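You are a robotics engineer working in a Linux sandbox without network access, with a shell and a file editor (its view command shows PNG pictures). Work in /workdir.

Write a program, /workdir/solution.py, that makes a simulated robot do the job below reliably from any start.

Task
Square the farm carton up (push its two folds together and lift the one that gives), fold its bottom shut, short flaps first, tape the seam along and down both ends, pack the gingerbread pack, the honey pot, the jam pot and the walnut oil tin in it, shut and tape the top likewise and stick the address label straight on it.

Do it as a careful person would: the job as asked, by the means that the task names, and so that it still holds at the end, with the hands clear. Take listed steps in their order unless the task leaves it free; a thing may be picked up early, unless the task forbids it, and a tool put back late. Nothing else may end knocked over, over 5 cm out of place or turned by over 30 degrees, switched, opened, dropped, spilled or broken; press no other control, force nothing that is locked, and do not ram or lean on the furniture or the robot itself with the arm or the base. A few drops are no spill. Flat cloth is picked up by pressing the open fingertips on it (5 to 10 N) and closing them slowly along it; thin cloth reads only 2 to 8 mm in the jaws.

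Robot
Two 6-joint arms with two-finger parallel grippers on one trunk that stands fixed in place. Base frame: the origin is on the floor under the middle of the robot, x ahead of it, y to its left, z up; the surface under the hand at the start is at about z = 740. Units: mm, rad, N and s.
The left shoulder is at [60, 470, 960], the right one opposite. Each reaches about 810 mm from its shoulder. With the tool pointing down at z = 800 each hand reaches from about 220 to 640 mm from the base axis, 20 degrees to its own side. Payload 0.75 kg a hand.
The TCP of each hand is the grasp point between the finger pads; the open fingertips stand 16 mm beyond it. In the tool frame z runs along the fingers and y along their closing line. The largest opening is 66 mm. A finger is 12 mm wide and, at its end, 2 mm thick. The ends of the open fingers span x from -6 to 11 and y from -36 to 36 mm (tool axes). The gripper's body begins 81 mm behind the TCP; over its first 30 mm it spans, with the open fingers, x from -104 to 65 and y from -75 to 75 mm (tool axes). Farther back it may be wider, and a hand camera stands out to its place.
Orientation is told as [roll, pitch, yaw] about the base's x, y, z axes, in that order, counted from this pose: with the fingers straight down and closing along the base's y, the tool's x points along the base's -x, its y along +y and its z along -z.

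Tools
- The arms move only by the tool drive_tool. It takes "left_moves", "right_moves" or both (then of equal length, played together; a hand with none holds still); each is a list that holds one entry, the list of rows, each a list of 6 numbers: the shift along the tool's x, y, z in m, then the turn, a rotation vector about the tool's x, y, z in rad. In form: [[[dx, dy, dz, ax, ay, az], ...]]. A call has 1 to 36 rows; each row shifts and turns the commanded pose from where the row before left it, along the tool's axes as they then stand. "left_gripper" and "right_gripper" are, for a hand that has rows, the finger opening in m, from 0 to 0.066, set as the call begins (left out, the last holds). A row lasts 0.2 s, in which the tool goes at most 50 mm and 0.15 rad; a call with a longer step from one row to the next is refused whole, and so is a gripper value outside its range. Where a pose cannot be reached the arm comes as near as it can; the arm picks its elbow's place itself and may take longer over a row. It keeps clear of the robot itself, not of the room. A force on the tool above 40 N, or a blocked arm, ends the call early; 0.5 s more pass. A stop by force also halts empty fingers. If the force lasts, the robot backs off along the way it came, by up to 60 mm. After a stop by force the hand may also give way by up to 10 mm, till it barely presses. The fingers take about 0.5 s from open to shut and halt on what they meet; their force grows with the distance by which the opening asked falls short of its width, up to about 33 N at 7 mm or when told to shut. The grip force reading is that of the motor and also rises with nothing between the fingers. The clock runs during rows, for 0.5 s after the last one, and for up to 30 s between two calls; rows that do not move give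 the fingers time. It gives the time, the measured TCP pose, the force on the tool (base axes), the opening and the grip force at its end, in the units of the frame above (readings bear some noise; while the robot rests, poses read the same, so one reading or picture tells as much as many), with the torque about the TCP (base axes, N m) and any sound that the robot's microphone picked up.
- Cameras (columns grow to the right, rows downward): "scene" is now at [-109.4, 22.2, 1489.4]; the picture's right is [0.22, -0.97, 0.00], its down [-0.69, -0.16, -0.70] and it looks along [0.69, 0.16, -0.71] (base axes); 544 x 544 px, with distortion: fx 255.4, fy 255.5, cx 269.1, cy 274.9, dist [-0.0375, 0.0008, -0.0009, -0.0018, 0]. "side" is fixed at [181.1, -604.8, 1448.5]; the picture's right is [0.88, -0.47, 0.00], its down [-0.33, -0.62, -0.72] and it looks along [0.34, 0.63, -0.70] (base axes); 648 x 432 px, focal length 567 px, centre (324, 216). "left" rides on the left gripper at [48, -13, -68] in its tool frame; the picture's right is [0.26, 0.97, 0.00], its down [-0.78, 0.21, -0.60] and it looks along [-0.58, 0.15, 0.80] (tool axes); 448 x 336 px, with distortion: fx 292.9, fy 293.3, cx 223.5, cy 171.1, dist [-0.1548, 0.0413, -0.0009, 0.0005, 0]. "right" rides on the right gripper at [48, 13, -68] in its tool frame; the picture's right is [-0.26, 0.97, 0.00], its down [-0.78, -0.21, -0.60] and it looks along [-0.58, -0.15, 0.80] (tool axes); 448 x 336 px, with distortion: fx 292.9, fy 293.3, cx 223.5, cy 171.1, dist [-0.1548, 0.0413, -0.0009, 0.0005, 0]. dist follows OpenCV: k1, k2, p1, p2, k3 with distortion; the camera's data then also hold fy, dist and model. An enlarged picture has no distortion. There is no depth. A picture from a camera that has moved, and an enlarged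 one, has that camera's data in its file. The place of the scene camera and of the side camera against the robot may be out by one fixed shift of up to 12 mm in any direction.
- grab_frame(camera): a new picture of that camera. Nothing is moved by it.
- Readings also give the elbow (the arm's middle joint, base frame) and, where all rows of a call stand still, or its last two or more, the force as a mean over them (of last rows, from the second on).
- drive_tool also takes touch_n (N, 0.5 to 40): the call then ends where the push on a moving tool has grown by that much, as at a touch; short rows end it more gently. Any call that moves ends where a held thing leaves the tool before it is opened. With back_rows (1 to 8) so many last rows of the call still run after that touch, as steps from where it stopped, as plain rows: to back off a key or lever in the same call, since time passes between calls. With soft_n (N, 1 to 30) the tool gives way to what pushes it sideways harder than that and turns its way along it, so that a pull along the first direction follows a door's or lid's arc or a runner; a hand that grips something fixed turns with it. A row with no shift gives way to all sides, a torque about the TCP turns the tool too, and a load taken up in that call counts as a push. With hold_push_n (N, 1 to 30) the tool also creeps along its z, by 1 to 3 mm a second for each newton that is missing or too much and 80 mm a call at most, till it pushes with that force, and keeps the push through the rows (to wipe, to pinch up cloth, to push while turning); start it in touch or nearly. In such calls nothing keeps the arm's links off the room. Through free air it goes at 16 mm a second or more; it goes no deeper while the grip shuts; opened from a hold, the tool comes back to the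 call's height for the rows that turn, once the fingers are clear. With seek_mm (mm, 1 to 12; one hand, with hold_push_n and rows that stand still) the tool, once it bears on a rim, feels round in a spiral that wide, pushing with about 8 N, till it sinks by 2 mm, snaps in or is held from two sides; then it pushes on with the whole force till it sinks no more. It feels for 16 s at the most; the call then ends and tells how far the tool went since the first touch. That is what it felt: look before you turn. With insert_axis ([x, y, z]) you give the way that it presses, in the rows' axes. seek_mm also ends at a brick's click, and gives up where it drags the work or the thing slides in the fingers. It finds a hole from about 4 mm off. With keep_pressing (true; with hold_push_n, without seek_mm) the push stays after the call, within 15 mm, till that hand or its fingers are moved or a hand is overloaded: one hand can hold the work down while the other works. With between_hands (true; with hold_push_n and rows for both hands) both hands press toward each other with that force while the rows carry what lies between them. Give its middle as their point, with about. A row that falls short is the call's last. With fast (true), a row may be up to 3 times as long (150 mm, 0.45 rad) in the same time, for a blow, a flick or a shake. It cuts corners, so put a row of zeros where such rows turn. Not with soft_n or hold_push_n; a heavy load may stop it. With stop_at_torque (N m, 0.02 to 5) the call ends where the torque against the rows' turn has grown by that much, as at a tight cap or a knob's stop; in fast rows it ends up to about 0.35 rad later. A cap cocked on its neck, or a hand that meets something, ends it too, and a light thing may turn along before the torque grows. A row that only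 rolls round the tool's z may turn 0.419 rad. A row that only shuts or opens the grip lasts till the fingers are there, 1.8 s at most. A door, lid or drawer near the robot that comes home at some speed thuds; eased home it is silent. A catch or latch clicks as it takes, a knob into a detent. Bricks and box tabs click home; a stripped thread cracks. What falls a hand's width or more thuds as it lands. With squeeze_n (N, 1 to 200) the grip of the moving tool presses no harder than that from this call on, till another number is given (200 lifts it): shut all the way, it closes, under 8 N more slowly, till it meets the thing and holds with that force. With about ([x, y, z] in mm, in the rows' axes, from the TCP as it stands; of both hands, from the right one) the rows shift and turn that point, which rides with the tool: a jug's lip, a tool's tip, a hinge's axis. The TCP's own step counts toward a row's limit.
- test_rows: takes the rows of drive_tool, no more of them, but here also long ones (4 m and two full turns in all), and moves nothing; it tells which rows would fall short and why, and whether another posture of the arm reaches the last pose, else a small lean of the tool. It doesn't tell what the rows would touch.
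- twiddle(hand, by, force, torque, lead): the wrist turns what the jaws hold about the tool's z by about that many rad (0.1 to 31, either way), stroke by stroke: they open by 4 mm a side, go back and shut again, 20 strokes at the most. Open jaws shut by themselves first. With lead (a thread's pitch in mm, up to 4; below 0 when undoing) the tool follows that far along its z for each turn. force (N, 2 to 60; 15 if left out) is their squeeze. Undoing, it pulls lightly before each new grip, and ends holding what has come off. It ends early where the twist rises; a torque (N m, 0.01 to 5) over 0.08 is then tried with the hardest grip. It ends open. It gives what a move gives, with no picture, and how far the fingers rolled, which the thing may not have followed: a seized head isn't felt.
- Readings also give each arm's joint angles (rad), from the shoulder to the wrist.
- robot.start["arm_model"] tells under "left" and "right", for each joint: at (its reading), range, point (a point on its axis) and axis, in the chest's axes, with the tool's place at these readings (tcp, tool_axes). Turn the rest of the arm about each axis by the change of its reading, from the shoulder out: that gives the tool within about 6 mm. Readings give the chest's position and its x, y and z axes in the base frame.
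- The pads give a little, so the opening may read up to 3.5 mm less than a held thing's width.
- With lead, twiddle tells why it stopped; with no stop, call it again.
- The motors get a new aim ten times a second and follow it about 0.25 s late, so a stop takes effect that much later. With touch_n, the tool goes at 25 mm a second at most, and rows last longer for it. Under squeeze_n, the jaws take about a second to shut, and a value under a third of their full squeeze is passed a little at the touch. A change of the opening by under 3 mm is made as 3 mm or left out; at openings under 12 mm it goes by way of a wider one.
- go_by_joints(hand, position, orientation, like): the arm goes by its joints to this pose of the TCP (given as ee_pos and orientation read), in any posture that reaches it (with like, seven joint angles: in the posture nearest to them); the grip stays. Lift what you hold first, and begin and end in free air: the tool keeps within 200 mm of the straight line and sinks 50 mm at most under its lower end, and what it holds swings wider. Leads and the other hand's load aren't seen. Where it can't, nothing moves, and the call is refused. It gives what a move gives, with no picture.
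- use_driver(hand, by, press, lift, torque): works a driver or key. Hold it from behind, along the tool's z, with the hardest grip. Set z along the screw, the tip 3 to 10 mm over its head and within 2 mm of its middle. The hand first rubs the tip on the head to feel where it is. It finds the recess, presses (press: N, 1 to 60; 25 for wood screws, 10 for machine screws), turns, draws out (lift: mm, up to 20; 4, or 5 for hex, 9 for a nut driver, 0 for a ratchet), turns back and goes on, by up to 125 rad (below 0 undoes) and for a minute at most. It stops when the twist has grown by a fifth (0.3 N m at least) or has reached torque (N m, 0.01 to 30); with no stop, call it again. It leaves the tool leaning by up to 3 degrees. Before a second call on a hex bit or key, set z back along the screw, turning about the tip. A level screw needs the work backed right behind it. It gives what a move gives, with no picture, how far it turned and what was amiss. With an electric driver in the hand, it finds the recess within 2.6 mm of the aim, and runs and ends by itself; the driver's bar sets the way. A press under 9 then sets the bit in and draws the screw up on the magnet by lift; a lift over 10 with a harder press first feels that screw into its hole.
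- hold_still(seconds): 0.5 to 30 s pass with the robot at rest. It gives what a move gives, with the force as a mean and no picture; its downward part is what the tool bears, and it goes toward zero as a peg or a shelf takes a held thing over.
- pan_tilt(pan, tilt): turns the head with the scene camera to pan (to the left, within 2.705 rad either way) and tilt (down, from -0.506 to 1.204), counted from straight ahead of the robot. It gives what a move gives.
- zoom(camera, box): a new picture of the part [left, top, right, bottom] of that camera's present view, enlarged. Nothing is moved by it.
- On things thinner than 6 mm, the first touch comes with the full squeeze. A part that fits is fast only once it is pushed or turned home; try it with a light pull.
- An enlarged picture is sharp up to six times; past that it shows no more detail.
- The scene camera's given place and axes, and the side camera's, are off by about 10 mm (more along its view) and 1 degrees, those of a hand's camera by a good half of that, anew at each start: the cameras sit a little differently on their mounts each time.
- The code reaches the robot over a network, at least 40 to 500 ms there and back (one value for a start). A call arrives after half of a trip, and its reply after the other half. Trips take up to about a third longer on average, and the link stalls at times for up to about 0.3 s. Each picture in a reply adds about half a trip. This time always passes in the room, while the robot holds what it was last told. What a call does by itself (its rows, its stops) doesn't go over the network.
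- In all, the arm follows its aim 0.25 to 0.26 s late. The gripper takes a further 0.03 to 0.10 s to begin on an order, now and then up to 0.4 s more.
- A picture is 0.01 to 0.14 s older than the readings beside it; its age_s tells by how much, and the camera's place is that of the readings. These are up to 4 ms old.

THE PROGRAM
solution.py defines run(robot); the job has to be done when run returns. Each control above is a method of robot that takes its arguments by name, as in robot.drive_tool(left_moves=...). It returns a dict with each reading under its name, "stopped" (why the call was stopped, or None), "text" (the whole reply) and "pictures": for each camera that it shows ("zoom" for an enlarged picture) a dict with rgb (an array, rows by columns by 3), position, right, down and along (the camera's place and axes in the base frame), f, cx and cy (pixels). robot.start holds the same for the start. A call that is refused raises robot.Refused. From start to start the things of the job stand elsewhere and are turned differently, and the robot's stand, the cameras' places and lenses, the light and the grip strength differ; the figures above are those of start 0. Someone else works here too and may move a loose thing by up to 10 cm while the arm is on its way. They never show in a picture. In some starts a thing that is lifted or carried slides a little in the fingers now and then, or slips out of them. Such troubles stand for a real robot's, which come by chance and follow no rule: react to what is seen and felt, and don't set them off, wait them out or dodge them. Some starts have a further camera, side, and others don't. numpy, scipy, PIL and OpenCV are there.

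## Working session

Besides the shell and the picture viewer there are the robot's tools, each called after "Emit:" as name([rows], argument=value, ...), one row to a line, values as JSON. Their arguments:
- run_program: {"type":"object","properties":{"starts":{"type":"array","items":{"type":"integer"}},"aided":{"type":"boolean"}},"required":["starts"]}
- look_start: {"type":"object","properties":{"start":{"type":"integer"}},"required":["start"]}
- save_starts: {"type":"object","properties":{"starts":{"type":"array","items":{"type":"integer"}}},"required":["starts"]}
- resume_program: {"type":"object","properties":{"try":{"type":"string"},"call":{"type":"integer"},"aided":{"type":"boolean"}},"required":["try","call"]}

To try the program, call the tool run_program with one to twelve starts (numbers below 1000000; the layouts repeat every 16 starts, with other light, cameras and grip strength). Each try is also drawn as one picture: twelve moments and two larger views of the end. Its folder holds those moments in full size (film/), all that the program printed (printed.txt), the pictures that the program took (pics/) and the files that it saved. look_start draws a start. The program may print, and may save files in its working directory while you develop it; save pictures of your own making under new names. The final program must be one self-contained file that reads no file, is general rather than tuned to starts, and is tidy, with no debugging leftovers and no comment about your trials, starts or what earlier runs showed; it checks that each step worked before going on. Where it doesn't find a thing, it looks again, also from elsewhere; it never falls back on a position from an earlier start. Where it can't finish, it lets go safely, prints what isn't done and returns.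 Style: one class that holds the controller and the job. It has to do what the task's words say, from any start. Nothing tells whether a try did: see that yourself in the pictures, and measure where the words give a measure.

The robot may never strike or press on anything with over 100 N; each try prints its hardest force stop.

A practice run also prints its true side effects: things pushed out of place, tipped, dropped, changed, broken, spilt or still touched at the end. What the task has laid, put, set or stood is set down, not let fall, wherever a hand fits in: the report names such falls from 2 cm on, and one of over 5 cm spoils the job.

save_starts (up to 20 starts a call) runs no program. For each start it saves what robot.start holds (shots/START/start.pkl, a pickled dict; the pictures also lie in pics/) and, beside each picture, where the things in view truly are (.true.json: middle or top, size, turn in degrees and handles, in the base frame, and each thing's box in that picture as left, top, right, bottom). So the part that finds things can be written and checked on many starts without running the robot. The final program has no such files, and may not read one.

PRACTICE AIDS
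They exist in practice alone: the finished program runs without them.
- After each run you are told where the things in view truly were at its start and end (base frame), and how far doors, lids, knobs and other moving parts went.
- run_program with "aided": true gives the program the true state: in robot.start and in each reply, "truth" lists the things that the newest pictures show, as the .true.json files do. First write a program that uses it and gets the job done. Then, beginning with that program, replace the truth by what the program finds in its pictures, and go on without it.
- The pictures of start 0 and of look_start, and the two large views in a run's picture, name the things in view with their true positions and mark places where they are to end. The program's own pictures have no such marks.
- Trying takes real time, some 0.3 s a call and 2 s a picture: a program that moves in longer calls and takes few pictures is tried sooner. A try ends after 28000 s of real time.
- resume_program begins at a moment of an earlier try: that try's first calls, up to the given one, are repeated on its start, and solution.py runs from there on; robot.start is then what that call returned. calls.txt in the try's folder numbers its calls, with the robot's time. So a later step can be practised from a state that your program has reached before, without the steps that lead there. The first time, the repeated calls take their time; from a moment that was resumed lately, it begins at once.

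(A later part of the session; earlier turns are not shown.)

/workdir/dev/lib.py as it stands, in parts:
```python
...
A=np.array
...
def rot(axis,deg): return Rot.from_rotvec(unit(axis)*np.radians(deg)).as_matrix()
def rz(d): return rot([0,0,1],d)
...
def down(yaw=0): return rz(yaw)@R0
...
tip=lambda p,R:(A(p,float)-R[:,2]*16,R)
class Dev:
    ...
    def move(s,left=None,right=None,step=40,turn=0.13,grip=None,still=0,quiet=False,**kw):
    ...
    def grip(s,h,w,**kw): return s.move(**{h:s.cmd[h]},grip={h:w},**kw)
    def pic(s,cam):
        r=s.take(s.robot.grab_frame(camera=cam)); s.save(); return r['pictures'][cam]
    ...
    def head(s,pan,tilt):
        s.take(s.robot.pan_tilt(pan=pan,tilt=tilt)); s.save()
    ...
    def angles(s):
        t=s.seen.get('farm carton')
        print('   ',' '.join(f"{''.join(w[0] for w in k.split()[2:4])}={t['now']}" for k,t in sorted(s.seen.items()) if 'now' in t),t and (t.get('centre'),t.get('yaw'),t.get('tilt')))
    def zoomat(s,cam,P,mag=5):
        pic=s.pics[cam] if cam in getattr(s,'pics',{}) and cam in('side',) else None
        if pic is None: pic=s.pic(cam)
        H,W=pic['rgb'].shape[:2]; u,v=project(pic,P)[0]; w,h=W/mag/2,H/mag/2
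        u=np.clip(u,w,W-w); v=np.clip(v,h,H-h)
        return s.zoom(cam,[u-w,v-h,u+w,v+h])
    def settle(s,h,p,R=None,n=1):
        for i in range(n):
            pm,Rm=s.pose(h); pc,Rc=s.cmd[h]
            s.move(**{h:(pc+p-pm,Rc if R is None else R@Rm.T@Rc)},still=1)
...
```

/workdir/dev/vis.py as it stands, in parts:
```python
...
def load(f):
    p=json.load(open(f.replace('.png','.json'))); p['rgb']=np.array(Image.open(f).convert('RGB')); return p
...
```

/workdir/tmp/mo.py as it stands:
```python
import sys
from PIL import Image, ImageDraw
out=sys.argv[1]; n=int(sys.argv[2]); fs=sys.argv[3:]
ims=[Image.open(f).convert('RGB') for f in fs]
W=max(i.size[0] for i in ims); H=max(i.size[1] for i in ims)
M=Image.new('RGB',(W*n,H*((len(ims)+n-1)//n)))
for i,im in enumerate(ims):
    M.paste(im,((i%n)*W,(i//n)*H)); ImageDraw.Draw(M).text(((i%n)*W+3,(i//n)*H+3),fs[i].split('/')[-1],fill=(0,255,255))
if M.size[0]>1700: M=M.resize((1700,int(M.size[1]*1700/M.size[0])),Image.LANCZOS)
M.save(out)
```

View /workdir/tmp/m.png

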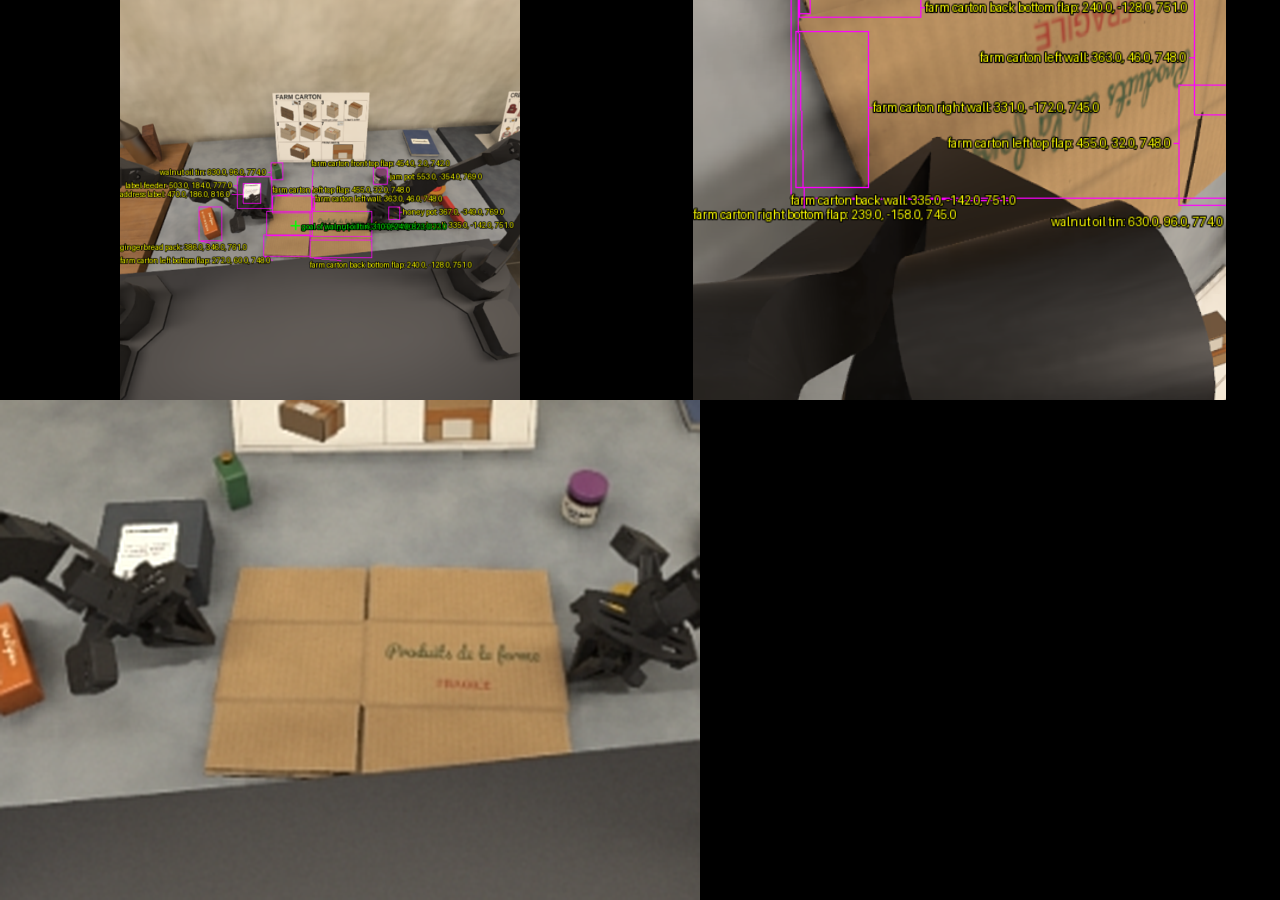

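```bash
cd /workdir; ls; ls runs; cat dev/lib.py; cat dev/mk; cat dev/dry.py; cat tmp/last.sh
```

```text
dev
pics
runs
shots
solution.py
start0
tmp
002_start8
003_start8
004_start8
005_start8
006_start8
007_start8
008_start12
009_start9
010_start12
011_start7
012_start7
013_start7
import numpy as np, cv2, json, pickle, os, re
from scipy.spatial.transform import Rotation as Rot
np.set_printoptions(precision=3,suppress=True,linewidth=200)
R0=np.diag([-1.,1.,-1.])
A=np.array
def unit(v):
    v=np.asarray(v,float); return v/np.linalg.norm(v)
def rot(axis,deg): return Rot.from_rotvec(unit(axis)*np.radians(deg)).as_matrix()
def rz(d): return rot([0,0,1],d)
def from_rpy(o): return Rot.from_euler('xyz',o).as_matrix()@R0
def to_rpy(R): return Rot.from_matrix(R@R0).as_euler('xyz')
def frame(z,y=None,x=None):
    z=unit(z)
    if y is not None:
        y=np.asarray(y,float); y=unit(y-z*(y@z)); x=np.cross(y,z)
    else:
        x=np.asarray(x,float); x=unit(x-z*(x@z)); y=np.cross(z,x)
    return np.column_stack([x,y,z])
def down(yaw=0): return rz(yaw)@R0
def rv(R): return Rot.from_matrix(R).as_rotvec()
SIDE={'left':1,'right':-1}
UP,FORE,HAND,BEND=305.9,300.,199.8,0.196
LO=A([-3.054,-1.815,0.035,-3.054,-1.8326,-3.054]); HI=A([3.054,1.2217,3.1067,3.054,2.199,3.054])
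def _r(ax,a):
    c,s=np.cos(a),np.sin(a)
    return A([[c,0,s],[0,1,0],[-s,0,c]]) if ax=='y' else A([[c,-s,0],[s,c,0],[0,0,1]])
def fk(h,q):
    m=-SIDE[h]; S=A([60,470*SIDE[h],960.])
    R=_r('z',m*q[0]); E=S+R@_r('y',q[1]+BEND)@A([0,0,UP])
    R=R@_r('y',q[1]+q[2]); W=E+R[:,2]*FORE
    R=R@_r('z',m*q[3])@_r('y',q[4])@_r('z',m*q[5])
    return W+R[:,2]*HAND,R,E,W
def ik(h,p,R):
    """all in-range solutions, elbow up"""
    m=-SIDE[h]; d=np.asarray(p,float)-R[:,2]*HAND-A([60,470*SIDE[h],960.])
    L=np.linalg.norm(d); c=(L*L-UP*UP-FORE*FORE)/(2*UP*FORE)
    if abs(c)>1: return []
    b=np.arccos(c); a=np.arctan2(np.hypot(d[0],d[1]),d[2])-np.arctan2(FORE*np.sin(b),UP+FORE*np.cos(b))
    w=np.arctan2(d[1],d[0]); q2=a-BEND; q3=b+BEND
    M=(_r('z',w)@_r('y',q2+q3)).T@R; out=[]
    for s in (1,-1):
        q5=s*np.arccos(np.clip(M[2,2],-1,1)); q4=np.arctan2(s*M[1,2],s*M[0,2]); q6=np.arctan2(s*M[2,1],-s*M[2,0])
        q=A([m*w,q2,q3,m*q4,q5,m*q6])
        if np.all(q>=LO) and np.all(q<=HI): out.append(q)
    return out
def project(pic,P):
    P=np.atleast_2d(np.asarray(P,float)); d=P-A(pic['position'])
    c=np.stack([d@A(pic['right']),d@A(pic['down']),d@A(pic['along'])],1)
    K=A([[pic['f'],0,pic['cx']],[0,pic.get('fy',pic['f']),pic['cy']],[0,0,1.]])
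    return cv2.projectPoints(c,np.zeros(3),np.zeros(3),K,A(pic.get('dist',np.zeros(5)),float))[0][:,0]
def rays(pic,uv):
    K=A([[pic['f'],0,pic['cx']],[0,pic.get('fy',pic['f']),pic['cy']],[0,0,1.]])
    n=cv2.undistortPoints(np.asarray(uv,float).reshape(-1,1,2),K,A(pic.get('dist',np.zeros(5)),float))[:,0]
    return n[:,:1]*A(pic['right'])+n[:,1:]*A(pic['down'])+A(pic['along'])
def onz(pic,uv,z):
    r=rays(pic,uv); p=A(pic['position']); return p+r*((z-p[2])/r[:,2:3])
def I(v): return '('+','.join(str(int(round(x))) for x in v)+')'
tip=lambda p,R:(A(p,float)-R[:,2]*16,R)
class Dev:
    def __init__(s,robot,src=None,call=0):
        s.robot=robot; s.r={k:v for k,v in robot.start.items() if k!='pictures'}; s.truth={}; s.seen={}; s.n=0; s.log=[]
        if src:
            s.log=[l for l in pickle.load(open(f'/workdir/runs/{src}/log.pkl','rb')) if l[0]<=call]
            s.n=call; assert s.log[-1][0]==call; s.r=dict(s.log[-1][1]); s.cmd=dict(s.log[-1][2])
        else: s.cmd={h:s.pose(h) for h in SIDE}
        s.take(robot.start,count=False)
    def take(s,r,count=True):
        if count: s.n+=1
        s.r={k:v for k,v in s.r.items() if 'reach' not in k}; s.r.update({k:v for k,v in r.items() if k!='pictures'})
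        t=r.get('truth')
        if t:
            t=t['things'] if isinstance(t,dict) and 'things' in t else t
            if isinstance(t,dict): t=[x for v in t.values() for x in (v['things'] if isinstance(v,dict) else v)]
            s.seen={x['name']:x for x in t}; s.truth.update(s.seen)
        return r
    def pose(s,h): return A(s.r[h+'_ee_pos'],float),from_rpy(s.r[h+'_orientation'])
    def q(s,h): return np.delete(A(s.r[h+'_joint angles']),2)
    def force(s,h): return A(s.r[h+'_wrist_force'])
    def rows(s,h,path,n):
        p,R=s.cmd[h]; out=[]
        for (p1,R1),k in zip(path,n):
            w=rv(R.T@R1); pa,Ra=p,R
            for i in range(1,k+1):
                pn=pa+(p1-pa)*i/k; Rn=Ra@Rot.from_rotvec(w*i/k).as_matrix()
                out.append([*(R.T@(pn-p)/1000),*rv(R.T@Rn)]); p,R=pn,Rn
        return [[float(x) for x in r] for r in out]
    def move(s,left=None,right=None,step=40,turn=0.13,grip=None,still=0,quiet=False,**kw):
        paths={}
        for h,x in (('left',left),('right',right)):
            if x is None: continue
            if not isinstance(x,list): x=[x]
            P=[];R=s.cmd[h][1]
            for w in x:
                if isinstance(w,tuple): p,R=w
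                else: p=w
                P.append((A(p,float),R))
            paths[h]=P
        m=max(len(P) for P in paths.values())
        for P in paths.values(): P+= [P[-1]]*(m-len(P))
        n=[1]*m
        for h,P in paths.items():
            p,R=s.cmd[h]
            for i,(p1,R1) in enumerate(P):
                n[i]=max(n[i],int(np.ceil(np.linalg.norm(p1-p)/step-1e-6)),int(np.ceil(np.linalg.norm(rv(R.T@R1))/turn-1e-6))); p,R=p1,R1
        rows={h:s.rows(h,P,n)+[[0.]*6]*still for h,P in paths.items()}
        N=sum(n)+still
        for a in range(0,N,36):
            args={h+'_moves':[r[a:a+36]] for h,r in rows.items()}
            for h,g in (grip or {}).items(): args[h+'_gripper']=g/1000
            r=s.take(s.robot.drive_tool(**args,**kw))
            extra=[l for l in r['text'].split('\n') if not l.startswith(('time','left','right','chest','head','stops so far'))]
            if extra and not r['stopped']: print('   TEXT',extra)
            short=[(k,v) for k,v in r.items() if 'out of reach' in k]
            if short: s.save(); raise RuntimeError(str(short))
            if r['stopped']: break
        for h,P in paths.items():
            if r['stopped'] and 'now the measured' in r['stopped']: s.cmd[h]=s.pose(h)
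            elif r['stopped']:
                m=re.search(r'row (\d+)',r['stopped']); k=a+(int(m[1]) if m else len(rows[h][a:a+36])); p,R=s.cmd[h]; tr=[(p,R)]
                for w in rows[h][:k]:
                    p=p+R@A(w[:3])*1000; R=R@Rot.from_rotvec(w[3:]).as_matrix(); tr.append((p,R))
                e=tr[-1][0]-tr[-2][0]
                if np.linalg.norm(e)>1e-6: e=unit(e); p=p+e*((s.pose(h)[0]-p)@e)
                s.cmd[h]=(p,R)
            else: s.cmd[h]=P[-1]
            if not quiet: s.show(h)
        s.save()
        if r['stopped']: print('   STOPPED',r['stopped'][:150])
        return r
    def show(s,h,goal=None):
        p,R=s.pose(h); g=goal or s.cmd[h]
        print(f"#{s.n} t{s.r['time']:.0f} {h[0]} p{I(p)} e{I(p-g[0])} er{I(np.degrees(rv(R@g[1].T)))} F{I(s.force(h))} w{s.r[h+'_width']}"+(f" q{np.round(s.q(h),1).tolist()}" if getattr(s,'verbose',0) else ''))
    def joints(s,h,p,R,like=None):
        kw={} if like is None else {'like':[float(x) for x in np.insert(like,2,0)]}
        r=s.take(s.robot.go_by_joints(hand=h,position=[float(x) for x in p],orientation=[float(x) for x in to_rpy(R)],**kw))
        s.cmd[h]=(A(p,float),R); s.show(h); s.save()
        if r['stopped']: print('   STOPPED',r['stopped']); s.cmd[h]=s.pose(h)
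    def grip(s,h,w,**kw): return s.move(**{h:s.cmd[h]},grip={h:w},**kw)
    def pic(s,cam):
        r=s.take(s.robot.grab_frame(camera=cam)); s.save(); return r['pictures'][cam]
    def zoom(s,cam,box):
        r=s.take(s.robot.zoom(camera=cam,box=[int(b) for b in box])); s.save(); return r['pictures']['zoom']
    def save(s):
        s.log.append((s.n,{k:v for k,v in s.r.items() if k not in('text',)},dict(s.cmd)))
        pickle.dump(s.log,open('log.pkl','wb'))
    def head(s,pan,tilt):
        s.take(s.robot.pan_tilt(pan=pan,tilt=tilt)); s.save()
    def gun(s):
        t=s.seen.get('red tape gun'); print('    gun',t and (t['centre'],t['yaw'],t['tilt'],t['foot_top_z'],t.get('handles')),[(k,v) for k,v in s.seen.items() if 'tape' in k and 'gun' not in k])
    def angles(s):
        t=s.seen.get('farm carton')
        print('   ',' '.join(f"{''.join(w[0] for w in k.split()[2:4])}={t['now']}" for k,t in sorted(s.seen.items()) if 'now' in t),t and (t.get('centre'),t.get('yaw'),t.get('tilt')))
    def zoomat(s,cam,P,mag=5):
        pic=s.pics[cam] if cam in getattr(s,'pics',{}) and cam in('side',) else None
        if pic is None: pic=s.pic(cam)
        H,W=pic['rgb'].shape[:2]; u,v=project(pic,P)[0]; w,h=W/mag/2,H/mag/2
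        u=np.clip(u,w,W-w); v=np.clip(v,h,H-h)
        return s.zoom(cam,[u-w,v-h,u+w,v+h])
    def settle(s,h,p,R=None,n=1):
        for i in range(n):
            pm,Rm=s.pose(h); pc,Rc=s.cmd[h]
            s.move(**{h:(pc+p-pm,Rc if R is None else R@Rm.T@Rc)},still=1)
def lookat(h,target,along,dist,xhint):
    c=A([48,13*-SIDE[h],-68.]); al=unit([-0.58,0.15*SIDE[h],0.8])
    F=frame(along,x=xhint); T=frame(al,x=[1,0,0]); R=F@T.T
    return A(target)-unit(along)*dist-R@c,R
def gunframe(al,yaw=0):
    a=np.radians(al); u=A([np.cos(a),0,-np.sin(a)]); v=A([np.sin(a),0,np.cos(a)])
    return rz(yaw)@np.column_stack([u,v,np.cross(u,v)])
def guntool(roller,G,gam=39,gu=-55):
    g=np.radians(gam); u,v,w=G.T
    R=frame(np.sin(g)*u-np.cos(g)*w,y=v)
    return A(roller)+G@A([gu-141,33,0]),R
#!/bin/bash
cat > /workdir/tmp/exp.py; cat /workdir/dev/lib.py /workdir/tmp/exp.py > /workdir/solution.py; python3 /workdir/dev/dry.py $1
import sys, runpy, io, contextlib
sys.path.insert(0,'/workdir/dev')
from lib import *
class Fake:
    class Refused(Exception): pass
    def __init__(s,start):
        s.start=start; s.base={k:v for k,v in start.items() if k not in('pictures','truth')}
        s.q={h:np.delete(start[h+'_joint angles'],2) for h in SIDE}; s.c={h:fk(h,s.q[h])[:2] for h in SIDE}; s.n=0
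    def rep(s):
        r=dict(s.base); r['stopped']=None; r['text']=''; s.n+=1
        for h in SIDE:
            r[h+'_ee_pos']=list(s.c[h][0]); r[h+'_orientation']=list(to_rpy(s.c[h][1])); r[h+'_joint angles']=list(np.insert(s.q[h],2,0))
        return r
    def drive_tool(s,**k):
        for h in SIDE:
            bad=0;big=0
            for i,w in enumerate(k.get(h+'_moves',[[]])[0]):
                p,R=s.c[h]; p=p+R@A(w[:3])*1000; R=R@Rot.from_rotvec(w[3:]).as_matrix(); s.c[h]=(p,R)
                S=ik(h,p,R); q=min(S,key=lambda q:np.abs(q-s.q[h]).max()) if S else None
                if q is None or np.abs(q-s.q[h]).max()>1.5:
                    if not bad: print('DRY call',s.n+1,h,'row',i+1,'unreachable',I(p),'last q',s.q[h].round(2),'alts',S,file=sys.stderr)
                    bad=1
                if q is not None: big=max(big,np.abs(q-s.q[h]).max()); s.q[h]=q
            if big>0.5: print('DRY call',s.n+1,h,'joint jump',round(big,2),s.q[h].round(2),file=sys.stderr)
        return s.rep()
    def go_by_joints(s,hand,position,orientation,like=None):
        R=from_rpy(orientation); S=ik(hand,position,R); l=s.q[hand] if like is None else np.delete(like,2)
        if not S: print('DRY joints unreachable',position,file=sys.stderr)
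        else: s.q[hand]=min(S,key=lambda q:np.abs(q-l).sum())
        s.c[hand]=(A(position),R); return s.rep()
    def grab_frame(s,camera):
        r=s.rep(); r['pictures']={camera:P0[camera]}; return r
    def zoom(s,camera,box):
        r=s.rep(); r['pictures']={'zoom':P0[camera]}; return r
    def pan_tilt(s,**k): return s.rep()
    def hold_still(s,**k): return s.rep()
st=pickle.load(open('/workdir/shots/%s/start.pkl'%(sys.argv[1] if len(sys.argv)>1 else 8),'rb')); P0=st['pictures']
src=open('/workdir/solution.py').read(); m=re.search(r"Dev\(robot,'(\w+)',(\d+)\)",src)
f=Fake(st)
if m:
    l=[l for l in pickle.load(open(f'/workdir/runs/{m[1]}/log.pkl','rb')) if l[0]==int(m[2])][-1]
    st.update({k:v for k,v in l[1].items() if k!='truth'}); f=Fake(st); f.c=dict(l[2]); f.n=int(m[2])
os.chdir('/workdir/tmp')
with contextlib.redirect_stdout(io.StringIO()):
    runpy.run_path('/workdir/solution.py')['run'](f)
print('dry ok',{h:f.q[h].round(2) for h in SIDE})
#!/bin/bash
# usage: last.sh cols pattern [tail n]
cd /workdir; D=$(ls -d runs/* | sort | tail -1); python3 tmp/mo.py tmp/m.png $1 $(ls $D/pics/*.png | grep -v /000_ | grep -E "$2" | tail -${3:-12}); echo $D
```

View /workdir/shots/12/pics/000_side.png

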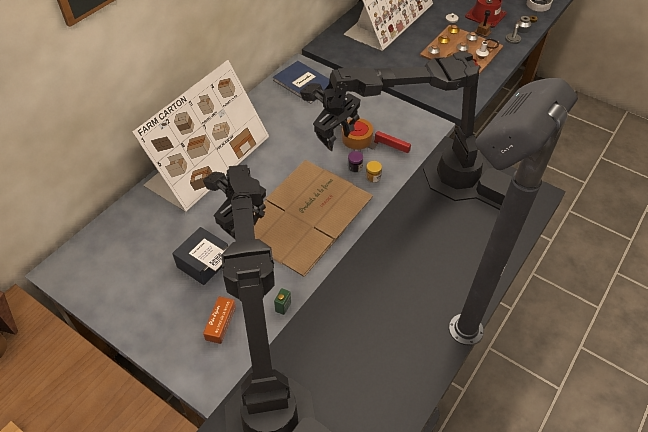

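```bash
cd /workdir; python3 -c "
import json
t=json.load(open('shots/12/pics/000_side.true.json'))
t=t['things'] if isinstance(t,dict) else t
for x in t: print(x)
"; ls runs/013_start7 runs/013_start7/pics; cat tmp/exp.py
```

```text
{'name': 'farm carton', 'centre': [400.0, -40.0, 742.0], 'size': [220.0, 111.0, 4.0], 'yaw': -90.0, 'tilt': 0, 'foot_top_z': [740.0, 743.0]}
{'name': 'gingerbread pack', 'centre': [360.0, 322.0, 761.0], 'size': [120.0, 48.0, 42.0], 'yaw': -69.0, 'tilt': 0, 'foot_top_z': [740.0, 782.0], 'box': [203, 296, 236, 344]}
{'name': 'farm carton inside', 'top': [350.0, -40.0, 823.0], 'size': [208.0, 148.0], 'yaw': -90.0}
{'name': 'honey pot', 'centre': [310.0, -380.0, 769.0], 'size': [52.0, 52.0, 58.0], 'yaw': -90.0, 'tilt': 0, 'foot_top_z': [740.0, 798.0], 'box': [365, 161, 382, 183]}
{'name': 'jam pot', 'centre': [384.0, -382.0, 769.0], 'size': [52.0, 52.0, 58.0], 'yaw': -62.0, 'tilt': 0, 'foot_top_z': [740.0, 798.0], 'box': [347, 151, 363, 173]}
{'name': 'walnut oil tin', 'centre': [252.0, 181.0, 774.0], 'size': [48.0, 30.0, 69.0], 'yaw': 102.0, 'tilt': 0, 'foot_top_z': [740.0, 809.0], 'box': [274, 288, 291, 315]}
{'name': 'address label', 'centre': [498.0, 200.0, 815.0], 'size': [64.0, 100.0, 0.0], 'yaw': -90.0, 'tilt': 0, 'foot_top_z': [814.0, 816.0], 'box': [189, 239, 224, 271]}
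{'name': 'label feeder', 'centre': [531.0, 200.0, 777.0], 'size': [120.0, 118.0, 75.0], 'yaw': -90.0, 'tilt': 0, 'foot_top_z': [740.0, 815.0], 'box': [172, 227, 228, 285]}
{'name': 'farm carton left wall', 'centre': [400.0, -10.0, 748.0], 'moves': 'turns', 'axis': [-1.0, 0.0, 0.0], 'pivot': [400.0, -90.0, 749.0], 'now': 2.0, 'shut_open': [90.0, 0.0], 'box': [260, 212, 312, 263]}
{'name': 'farm carton left bottom flap', 'centre': [308.0, -10.0, 748.0], 'handles': [[275.0, -36.0, 749.0]], 'moves': 'turns', 'axis': [0.0, -1.0, 0.03], 'pivot': [348.0, -10.0, 748.0], 'now': 0.0, 'shut_open': [90.0, 0.0], 'box': [282, 228, 333, 275]}
{'name': 'farm carton left top flap', 'centre': [492.0, -10.0, 748.0], 'handles': [[525.0, -10.0, 748.0]], 'moves': 'turns', 'axis': [0.0, 1.0, -0.03], 'pivot': [452.0, -10.0, 748.0], 'now': 0.0, 'shut_open': [90.0, 0.0], 'box': [254, 201, 285, 239]}
{'name': 'farm carton front bottom flap', 'centre': [304.0, -40.0, 742.0], 'handles': [[271.0, -4.0, 742.0]], 'moves': 'turns', 'axis': [0.0, 1.0, 0.0], 'pivot': [344.0, -40.0, 742.0], 'now': 0.0, 'shut_open': [90.0, 0.0], 'box': [284, 228, 345, 277]}
{'name': 'farm carton front top flap', 'centre': [496.0, -40.0, 742.0], 'handles': [[529.0, -40.0, 742.0]], 'moves': 'turns', 'axis': [0.0, -1.0, 0.0], 'pivot': [456.0, -40.0, 742.0], 'now': 0.0, 'shut_open': [90.0, 0.0]}
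{'name': 'farm carton back bottom flap', 'centre': [304.0, -200.0, 751.0], 'handles': [[271.0, -236.0, 751.0]], 'moves': 'turns', 'axis': [0.0, -1.0, 0.0], 'pivot': [344.0, -200.0, 751.0], 'now': 0.0, 'shut_open': [90.0, 0.0], 'box': [314, 185, 373, 239]}
{'name': 'farm carton back wall', 'centre': [400.0, -200.0, 751.0], 'moves': 'turns', 'axis': [-1.0, 0.0, 0.0], 'pivot': [400.0, -310.0, 749.0], 'now': 178.0, 'shut_open': [90.0, 0.0], 'box': [285, 169, 353, 228]}
{'name': 'farm carton back top flap', 'centre': [496.0, -200.0, 751.0], 'handles': [[529.0, -200.0, 751.0]], 'moves': 'turns', 'axis': [0.0, 1.0, 0.0], 'pivot': [456.0, -200.0, 751.0], 'now': 0.0, 'shut_open': [90.0, 0.0], 'box': [266, 160, 324, 210]}
runs/013_start7:
calls.txt
film
film.png
log.pkl
pics
printed.txt
solution.py

runs/013_start7/pics:
000_left.json
000_left.png
000_right.json
000_right.png
000_scene.json
000_scene.png
000_side.json
000_side.png
009_scene.json
009_scene.png
010_zoom.json
010_zoom.png
012_scene.json
012_scene.png
014_scene.json
014_scene.png
016_scene.json
016_scene.png
018_scene.json
018_scene.png
020_scene.json
020_scene.png
021_scene.json
021_scene.png
022_zoom.json
022_zoom.png
def run(robot):
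    d=Dev(robot)
    d.head(-0.1,0.9)
    C=rz(-8); o=A([355,1,740.]); W=lambda x,y,z:o+C@A([x,y,z])
    RL=C@rot([1,0,0],-40)@down(180); RR=C@rot([1,0,0],30)@down(0)
    d.joints('left',*tip(W(0,130,200),RL),like=A([.6,.2,1.9,-2.3,-.7,0]))
    d.move(left=tip(W(0,130,120),RL),right=tip(W(-10,-290,120),RR),grip={'left':0,'right':0},quiet=True)
    d.move(left=tip(W(0,130,20),RL),right=tip(W(-10,-290,20),RR),step=25,quiet=True)
    d.move(left=tip(W(0,130,-8),RL),right=tip(W(-10,-290,1),RR),step=10,still=1)
    d.move(left=tip(W(0,110,-8),RL),right=tip(W(-10,-270,1),RR),step=5,still=2)
    d.zoomat('scene',W(0,-80,30),3); d.angles()
    d.move(left=tip(W(0,100,-8),RL),right=tip(W(-10,-258,1),RR),step=3,still=3)
    d.pic('scene'); d.angles()
    for y,z in ((-250,10),(-242,30),(-234,45),(-228,55)):
        d.move(right=tip(W(-10,y,z),RR),step=4,still=4)
        d.pic('scene'); d.angles()
    d.zoomat('scene',W(0,-80,30),3); d.angles()
```

```bash
cd /workdir; cat > dev/layouts.py <<'E'
import json,glob
def truth(n):
    T={}
    for f in glob.glob(f'/workdir/shots/{n}/pics/000_*.true.json'):
        t=json.load(open(f)); t=t['things'] if isinstance(t,dict) else t
        for x in t: T[x['name']]=x
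    return T
if __name__=='__main__':
    names=['farm carton','gingerbread pack','walnut oil tin','honey pot','jam pot','label feeder','red tape gun']
    print(names, [k for k in truth(8) if 'carton' not in k])
    for n in range(16):
        T=truth(n); s=f'{n:2d} '
        for k in names+[k for k in T if 'leaf' in k or 'book' in k or 'poster' in k]:
            t=T.get(k); s+=('%4d,%4d,%4d|'%(t['centre'][0],t['centre'][1],t['yaw']) if t else ' '*14+'|')
        print(s)
E
python3 dev/layouts.py; cat runs/013_start7/calls.txt | head -30
```

```text
['farm carton', 'gingerbread pack', 'walnut oil tin', 'honey pot', 'jam pot', 'label feeder', 'red tape gun'] ['gingerbread pack', 'honey pot', 'jam pot', 'walnut oil tin', 'address label', 'label feeder']
 0               | 371, 338, 119| 270, 254, -99| 317,-242, 121| 633,-263,  -9| 576, 261,-104|              |
 1  450, -90, -90| 327, 157, 119| 377, 294, -36| 379,-433,-105| 498,-404,  65| 581, 150, -90|              |
 2  449,  17, -93| 274,  55,  98| 444, 340,   4| 322,-289,-107| 443,-315,-101|              |              |
 3               | 309, 289,  -1| 292, 142, -47| 238,-318, 131| 433,-260,-171| 512, 227, -63|              |
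 4  353,  99,-107| 310, 414, 126| 342, 295,  13| 361,-263,  77| 251,-282, -79| 570, 195, -72|              |
 5  435, -48, -94| 317, 349, 128| 268, 179,  74| 341,-358,  92| 490,-348,-120| 502, 265, -82|              |
 6  339,  80, -99| 251, 327, -13| 313, 449,-149| 218,-236,  55| 384,-225, -70| 415, 315, -75|              |
 7  355,   1, -98| 386, 346,-158| 630,  96,  21| 367,-349,  76| 553,-354,-130| 503, 184, -92|              |
 8  450, -40, -90| 372, 336, 129| 431, 117, 152| 328,-372,-177| 514,-386, -32| 581, 200, -90|              |
 9  438,  39,-104| 307, 352,-106| 287, 227,  71| 291,-316,-117| 568,-313, -39| 479, 265, -76|              |
10  274, -55, -68| 279, 168, 160| 340, 261,  65| 214,-417,   2| 308,-415, -97| 572,  72, -81|              | 679,-241,-104|
11  311,  41, -99| 387, 260, 153| 571, 112, 166| 315,-330, -44| 462,-335,-163|              |              | 651,-180, -87|
12  400, -40, -90| 360, 322, -69| 252, 181, 102| 310,-380, -90| 384,-382, -62| 531, 200, -90|              |
13               | 252, 254,  -9| 340, 421, -41| 326,-258, -73| 480,-259, -63|              |              |
14  473, -89, -88| 352, 246, -10| 383,  86,  -2| 360,-451, -60| 452,-417, -36| 663, 134, -64|              |
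15  333,  18, -95| 268, 350, -80| 287, 206,-134| 379,-346,-155| 284,-328,  17| 508, 212, -90|              |
1 1.2 s pan_tilt
2 5.4 s go_by_joints
3 7.4 s drive_tool
4 8.8 s drive_tool
5 10.3 s drive_tool
6 12.3 s drive_tool
7 12.4 s grab_frame
8 12.6 s zoom
9 15.3 s drive_tool
10 15.4 s grab_frame
11 17.9 s drive_tool
12 18.0 s grab_frame
13 20.7 s drive_tool
14 20.8 s grab_frame
15 23.3 s drive_tool
16 23.4 s grab_frame
17 25.4 s drive_tool
18 25.6 s grab_frame
19 25.7 s grab_frame
20 25.9 s zoom
```

```bash
cd /workdir; dev/mk 12 <<'E'
def run(robot):
    d=Dev(robot)
    d.head(-0.1,0.9)
    R=down(0)
    for (x,y),(x2,y2) in (((384,-382),(560,-400)),):
        d.move(right=([x,y,900],R),quiet=True); d.move(right=([x,y,830],R),still=1,quiet=True); d.settle('right',A([x,y,830]),R)
        p,Rc=d.cmd['right']; d.move(right=p-[0,0,50],step=20); d.grip('right',0,still=2)
        d.move(right=[p+[0,0,40],p+[x2-x,y2-y,40],p+[x2-x,y2-y,-48]],step=30); d.grip('right',66,still=1); d.move(right=[p+[x2-x,y2-y,80]],quiet=True)
    d.pic('scene')
    for lL,lR,hR in ((30,30,6),(15,15,3),(35,35,8),(20,20,0),(0,0,0)):
        t=d.seen['farm carton']; C=rz(t['yaw']+90); o=A([*t['centre'][:2],740.]); W=lambda x,y,z:o+C@A([x-30,y,z])
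        RL=C@rot([1,0,0],-lL)@down(0); RR=C@rot([1,0,0],lR)@down(0)
        print('== lean',lL,lR,hR)
        d.move(left=tip(W(0,128,120),RL),right=tip(W(0,-288,120),RR),grip={'left':0,'right':0},quiet=True)
        d.move(left=tip(W(0,128,20),RL),right=tip(W(0,-288,20),RR),step=25,quiet=True)
        d.move(left=tip(W(0,128,-8),RL),right=tip(W(0,-288,-8),RR),step=10,still=1)
        d.move(left=tip(W(0,110,-8),RL),right=tip(W(0,-270,hR-2),RR),step=5,still=2)
        d.move(left=tip(W(0,100,-8),RL),right=tip(W(0,-258,hR-2),RR),step=3,still=3)
        d.zoomat('scene',W(0,-80,30),3); d.angles()
        for y,z in ((-255,15),(-250,35)):
            r=d.move(right=tip(W(0,y,z),RR),step=4,still=4)
            d.pic('scene'); d.angles()
        if d.seen['farm carton left wall']['now']>4: break
        d.move(right=tip(W(0,-268,0),RR),step=8,quiet=True)
        d.move(left=tip(W(0,128,0),RL),right=tip(W(0,-288,0),RR),step=10,quiet=True)
        d.move(left=tip(W(0,128,120),RL),right=tip(W(0,-288,120),RR),quiet=True)
        d.pic('scene')
E
```

```text
Traceback (most recent call last):
  File "/workdir/dev/dry.py", line 45, in <module>
    runpy.run_path('/workdir/solution.py')['run'](f)
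    ~~~~~~~~~~~~~~~~~~~~~~~~~~~~~~~~~~~~~~~~~~~~~^^^
  File "/workdir/solution.py", line 184, in run
    t=d.seen['farm carton']; C=rz(t['yaw']+90); o=A([*t['centre'][:2],740.]); W=lambda x,y,z:o+C@A([x-30,y,z])
      ~~~~~~^^^^^^^^^^^^^^^
KeyError: 'farm carton'
```

Emit:
run_program(starts=[12], aided=true)

```text
start 12: the program ran to its end; ended at 110 s after 85 calls; force stops 9, the hardest at 43 N; side effects: none; picture: runs/014_start12/film.png
truly, at the start (base frame, mm): farm carton middle [400.0, -40.0, 742.0], turned -90.0 degrees; gingerbread pack middle [360.0, 322.0, 761.0], turned -69.0 degrees; farm carton inside top [350.0, -40.0, 823.0], turned -90.0 degrees; honey pot middle [310.0, -380.0, 769.0], turned -90.0 degrees; jam pot middle [384.0, -382.0, 769.0], turned -62.0 degrees; walnut oil tin middle [252.0, 181.0, 774.0], turned 102.0 degrees; address label middle [498.0, 200.0, 815.0], turned -90.0 degrees; label feeder middle [531.0, 200.0, 777.0], turned -90.0 degrees; farm carton left wall middle [400.0, -10.0, 748.0], turned to 2.0 degrees (shut 90.0, open 0.0); farm carton left bottom flap middle [308.0, -10.0, 748.0], turned to 0.0 degrees (shut 90.0, open 0.0); farm carton left top flap middle [492.0, -10.0, 748.0], turned to 0.0 degrees (shut 90.0, open 0.0); farm carton front bottom flap middle [304.0, -40.0, 742.0], turned to 0.0 degrees (shut 90.0, open 0.0); farm carton front top flap middle [496.0, -40.0, 742.0], turned to 0.0 degrees (shut 90.0, open 0.0); farm carton back bottom flap middle [304.0, -200.0, 751.0], turned to 0.0 degrees (shut 90.0, open 0.0); farm carton back wall middle [400.0, -200.0, 751.0], turned to 178.0 degrees (shut 90.0, open 0.0); farm carton back top flap middle [496.0, -200.0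, 751.0], turned to 0.0 degrees (shut 90.0, open 0.0)
truly, at the end (base frame, mm): farm carton middle [433.0, 0.0, 742.0], turned -74.0 degrees; gingerbread pack middle [360.0, 322.0, 761.0], turned -69.0 degrees; farm carton inside top [385.0, -14.0, 823.0], turned -74.0 degrees; honey pot middle [310.0, -380.0, 769.0], turned -90.0 degrees; jam pot middle [558.0, -398.0, 769.0], turned -63.0 degrees; walnut oil tin middle [252.0, 181.0, 774.0], turned 102.0 degrees; address label middle [498.0, 200.0, 815.0], turned -90.0 degrees; farm carton left wall middle [425.0, 29.0, 748.0], turned to 2.0 degrees (shut 90.0, open 0.0); farm carton left bottom flap middle [336.0, 3.0, 749.0], turned to -0.3 degrees (shut 90.0, open 0.0); farm carton back wall middle [477.0, -154.0, 751.0], turned to 178.0 degrees (shut 90.0, open 0.0); farm carton back bottom flap middle [384.0, -180.0, 751.0], turned to -0.1 degrees (shut 90.0, open 0.0); farm carton front bottom flap middle [340.0, -27.0, 742.0], turned to 0.5 degrees (shut 90.0, open 0.0); farm carton left top flap middle [513.0, 54.0, 749.0], turned to -0.2 degrees (shut 90.0, open 0.0); label feeder middle [531.0, 200.0, 777.0], turned -90.0 degrees; farm carton back top flap middle [569.0, -128.0, 751.0], turned to 0.1 degrees (shut 90.0, open 0.0); farm carton front top flap middle [525.0, 26.0, 742.0], turned to 0.5 degrees (shut 90.0, open 0.0)
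truly, parts that move: farm carton left wall turns from 90 (shut) to 0 (open) degrees: 2 at the start, 2 to 2 on the way, 2 at the end; farm carton left bottom flap turns from 90 (shut) to 0 (open) degrees: 0 at the start, -0.3 to 0 on the way, -0.3 at the end; farm carton left top flap turns from 90 (shut) to 0 (open) degrees: 0 at the start, -0.3 to 0 on the way, -0.2 at the end; farm carton front bottom flap turns from 90 (shut) to 0 (open) degrees: 0 at the start, 0 to 0.6 on the way, 0.5 at the end; farm carton front top flap turns from 90 (shut) to 0 (open) degrees: 0 at the start, 0 to 0.7 on the way, 0.5 at the end; farm carton back bottom flap turns from 90 (shut) to 0 (open) degrees: 0 at the start, -0.2 to 0 on the way, -0.1 at the end; farm carton back wall turns from 90 (shut) to 0 (open) degrees: 178 at the start, 178 to 178 on the way, 178 at the end; farm carton back top flap turns from 90 (shut) to 0 (open) degrees: 0 at the start, 0 to 0.1 on the way, 0.1 at the end
0.5 ft=0.5 lb=-0.3 lt=-0.3 lw=2.0 ([426.0, -3.0, 742.0], -73.0, 0)
#48 t65 r p(473,-279,757) e(3,-16,-12) er(-1,1,-1) F(12,-8,-6) w0.0
    bb=-0.1 bt=0.1 bw=178.0 fb=0.5 ft=0.5 lb=-0.3 lt=-0.3 lw=2.0 ([428.0, -1.0, 742.0], -74.0, 0)
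#50 t68 r p(474,-278,775) e(5,-19,-13) er(-1,0,-1) F(11,-12,-6) w0.0
    bb=-0.1 bt=0.1 bw=178.0 fb=0.5 ft=0.5 lb=-0.3 lt=-0.3 lw=2.0 ([429.0, 0.0, 747.0], -74.0, 3)
== lean 20 20 0
#58 t77 l p(366,116,759) e(3,-2,12) er(-1,-1,0) F(-5,7,17) w0.8
#58 t77 r p(483,-293,756) e(2,0,9) er(0,-1,0) F(-4,-4,9) w0.0
#59 t78 l p(366,114,759) e(0,0,0) er(0,0,0) F(3,0,8) w2.5
#59 t78 r p(483,-293,756) e(0,0,0) er(0,0,0) F(-2,-1,2) w0.0
   STOPPED stopped in row 4 (left hand): the force on the tool passed its limit at 40 N (the readings are from after the stop); the commanded pose is now the mea
#60 t81 l p(370,104,760) e(0,0,0) er(0,0,0) F(-1,3,9) w2.9
#60 t81 r p(479,-278,756) e(0,0,0) er(0,0,0) F(-2,-1,0) w0.0
   STOPPED stopped in row 10 (left hand): the force on the tool passed its limit at 41 N (the readings are from after the stop); the commanded pose is now the me
    bb=-0.1 bt=0.1 bw=178.0 fb=0.5 ft=0.5 lb=-0.3 lt=-0.3 lw=2.0 ([430.0, -2.0, 742.0], -74.0, 0)
#63 t84 r p(476,-276,758) e(4,-15,-12) er(-1,0,-1) F(11,-6,-7) w0.0
    bb=-0.1 bt=0.1 bw=178.0 fb=0.5 ft=0.5 lb=-0.3 lt=-0.2 lw=2.0 ([429.0, 0.0, 742.0], -74.0, 0)
#65 t87 r p(474,-274,777) e(4,-18,-13) er(-1,0,-1) F(8,-9,-5) w0.0
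    bb=-0.1 bt=0.1 bw=178.0 fb=0.5 ft=0.5 lb=-0.3 lt=-0.2 lw=2.0 ([429.0, 0.0, 748.0], -74.0, 3)
== lean 0 0 0
#73 t96 l p(369,112,758) e(2,-2,10) er(0,-1,0) F(-2,3,11) w0.0
#73 t96 r p(484,-286,756) e(3,0,8) er(0,-1,0) F(0,0,8) w0.0
#74 t98 l p(373,104,757) e(1,7,9) er(1,0,0) F(-13,20,15) w0.0
#74 t98 r p(478,-274,756) e(1,-5,2) er(0,0,0) F(-8,-7,0) w0.0
#75 t99 l p(376,101,757) e(0,0,0) er(0,0,0) F(2,-2,0) w0.0
#75 t99 r p(479,-276,756) e(0,0,0) er(0,0,0) F(0,0,0) w0.0
   STOPPED stopped in row 5 (left hand): the force on the tool passed its limit at 40 N (the readings are from after the stop); the commanded pose is now the mea
    bb=-0.1 bt=0.1 bw=178.0 fb=0.5 ft=0.5 lb=-0.3 lt=-0.2 lw=2.0 ([432.0, -2.0, 742.0], -74.0, 0)
#78 t103 r p(473,-274,759) e(1,-20,-12) er(-2,1,0) F(2,-13,-4) w0.0
    bb=-0.1 bt=0.1 bw=178.0 fb=0.5 ft=0.5 lb=-0.3 lt=-0.2 lw=2.0 ([431.0, 0.0, 742.0], -75.0, 0)
#80 t106 r p(473,-272,776) e(2,-23,-15) er(-2,1,0) F(4,-12,-6) w0.0
    bb=-0.1 bt=0.1 bw=178.0 fb=0.5 ft=0.5 lb=-0.3 lt=-0.2 lw=2.0 ([431.0, 0.0, 747.0], -75.0, 3)
```

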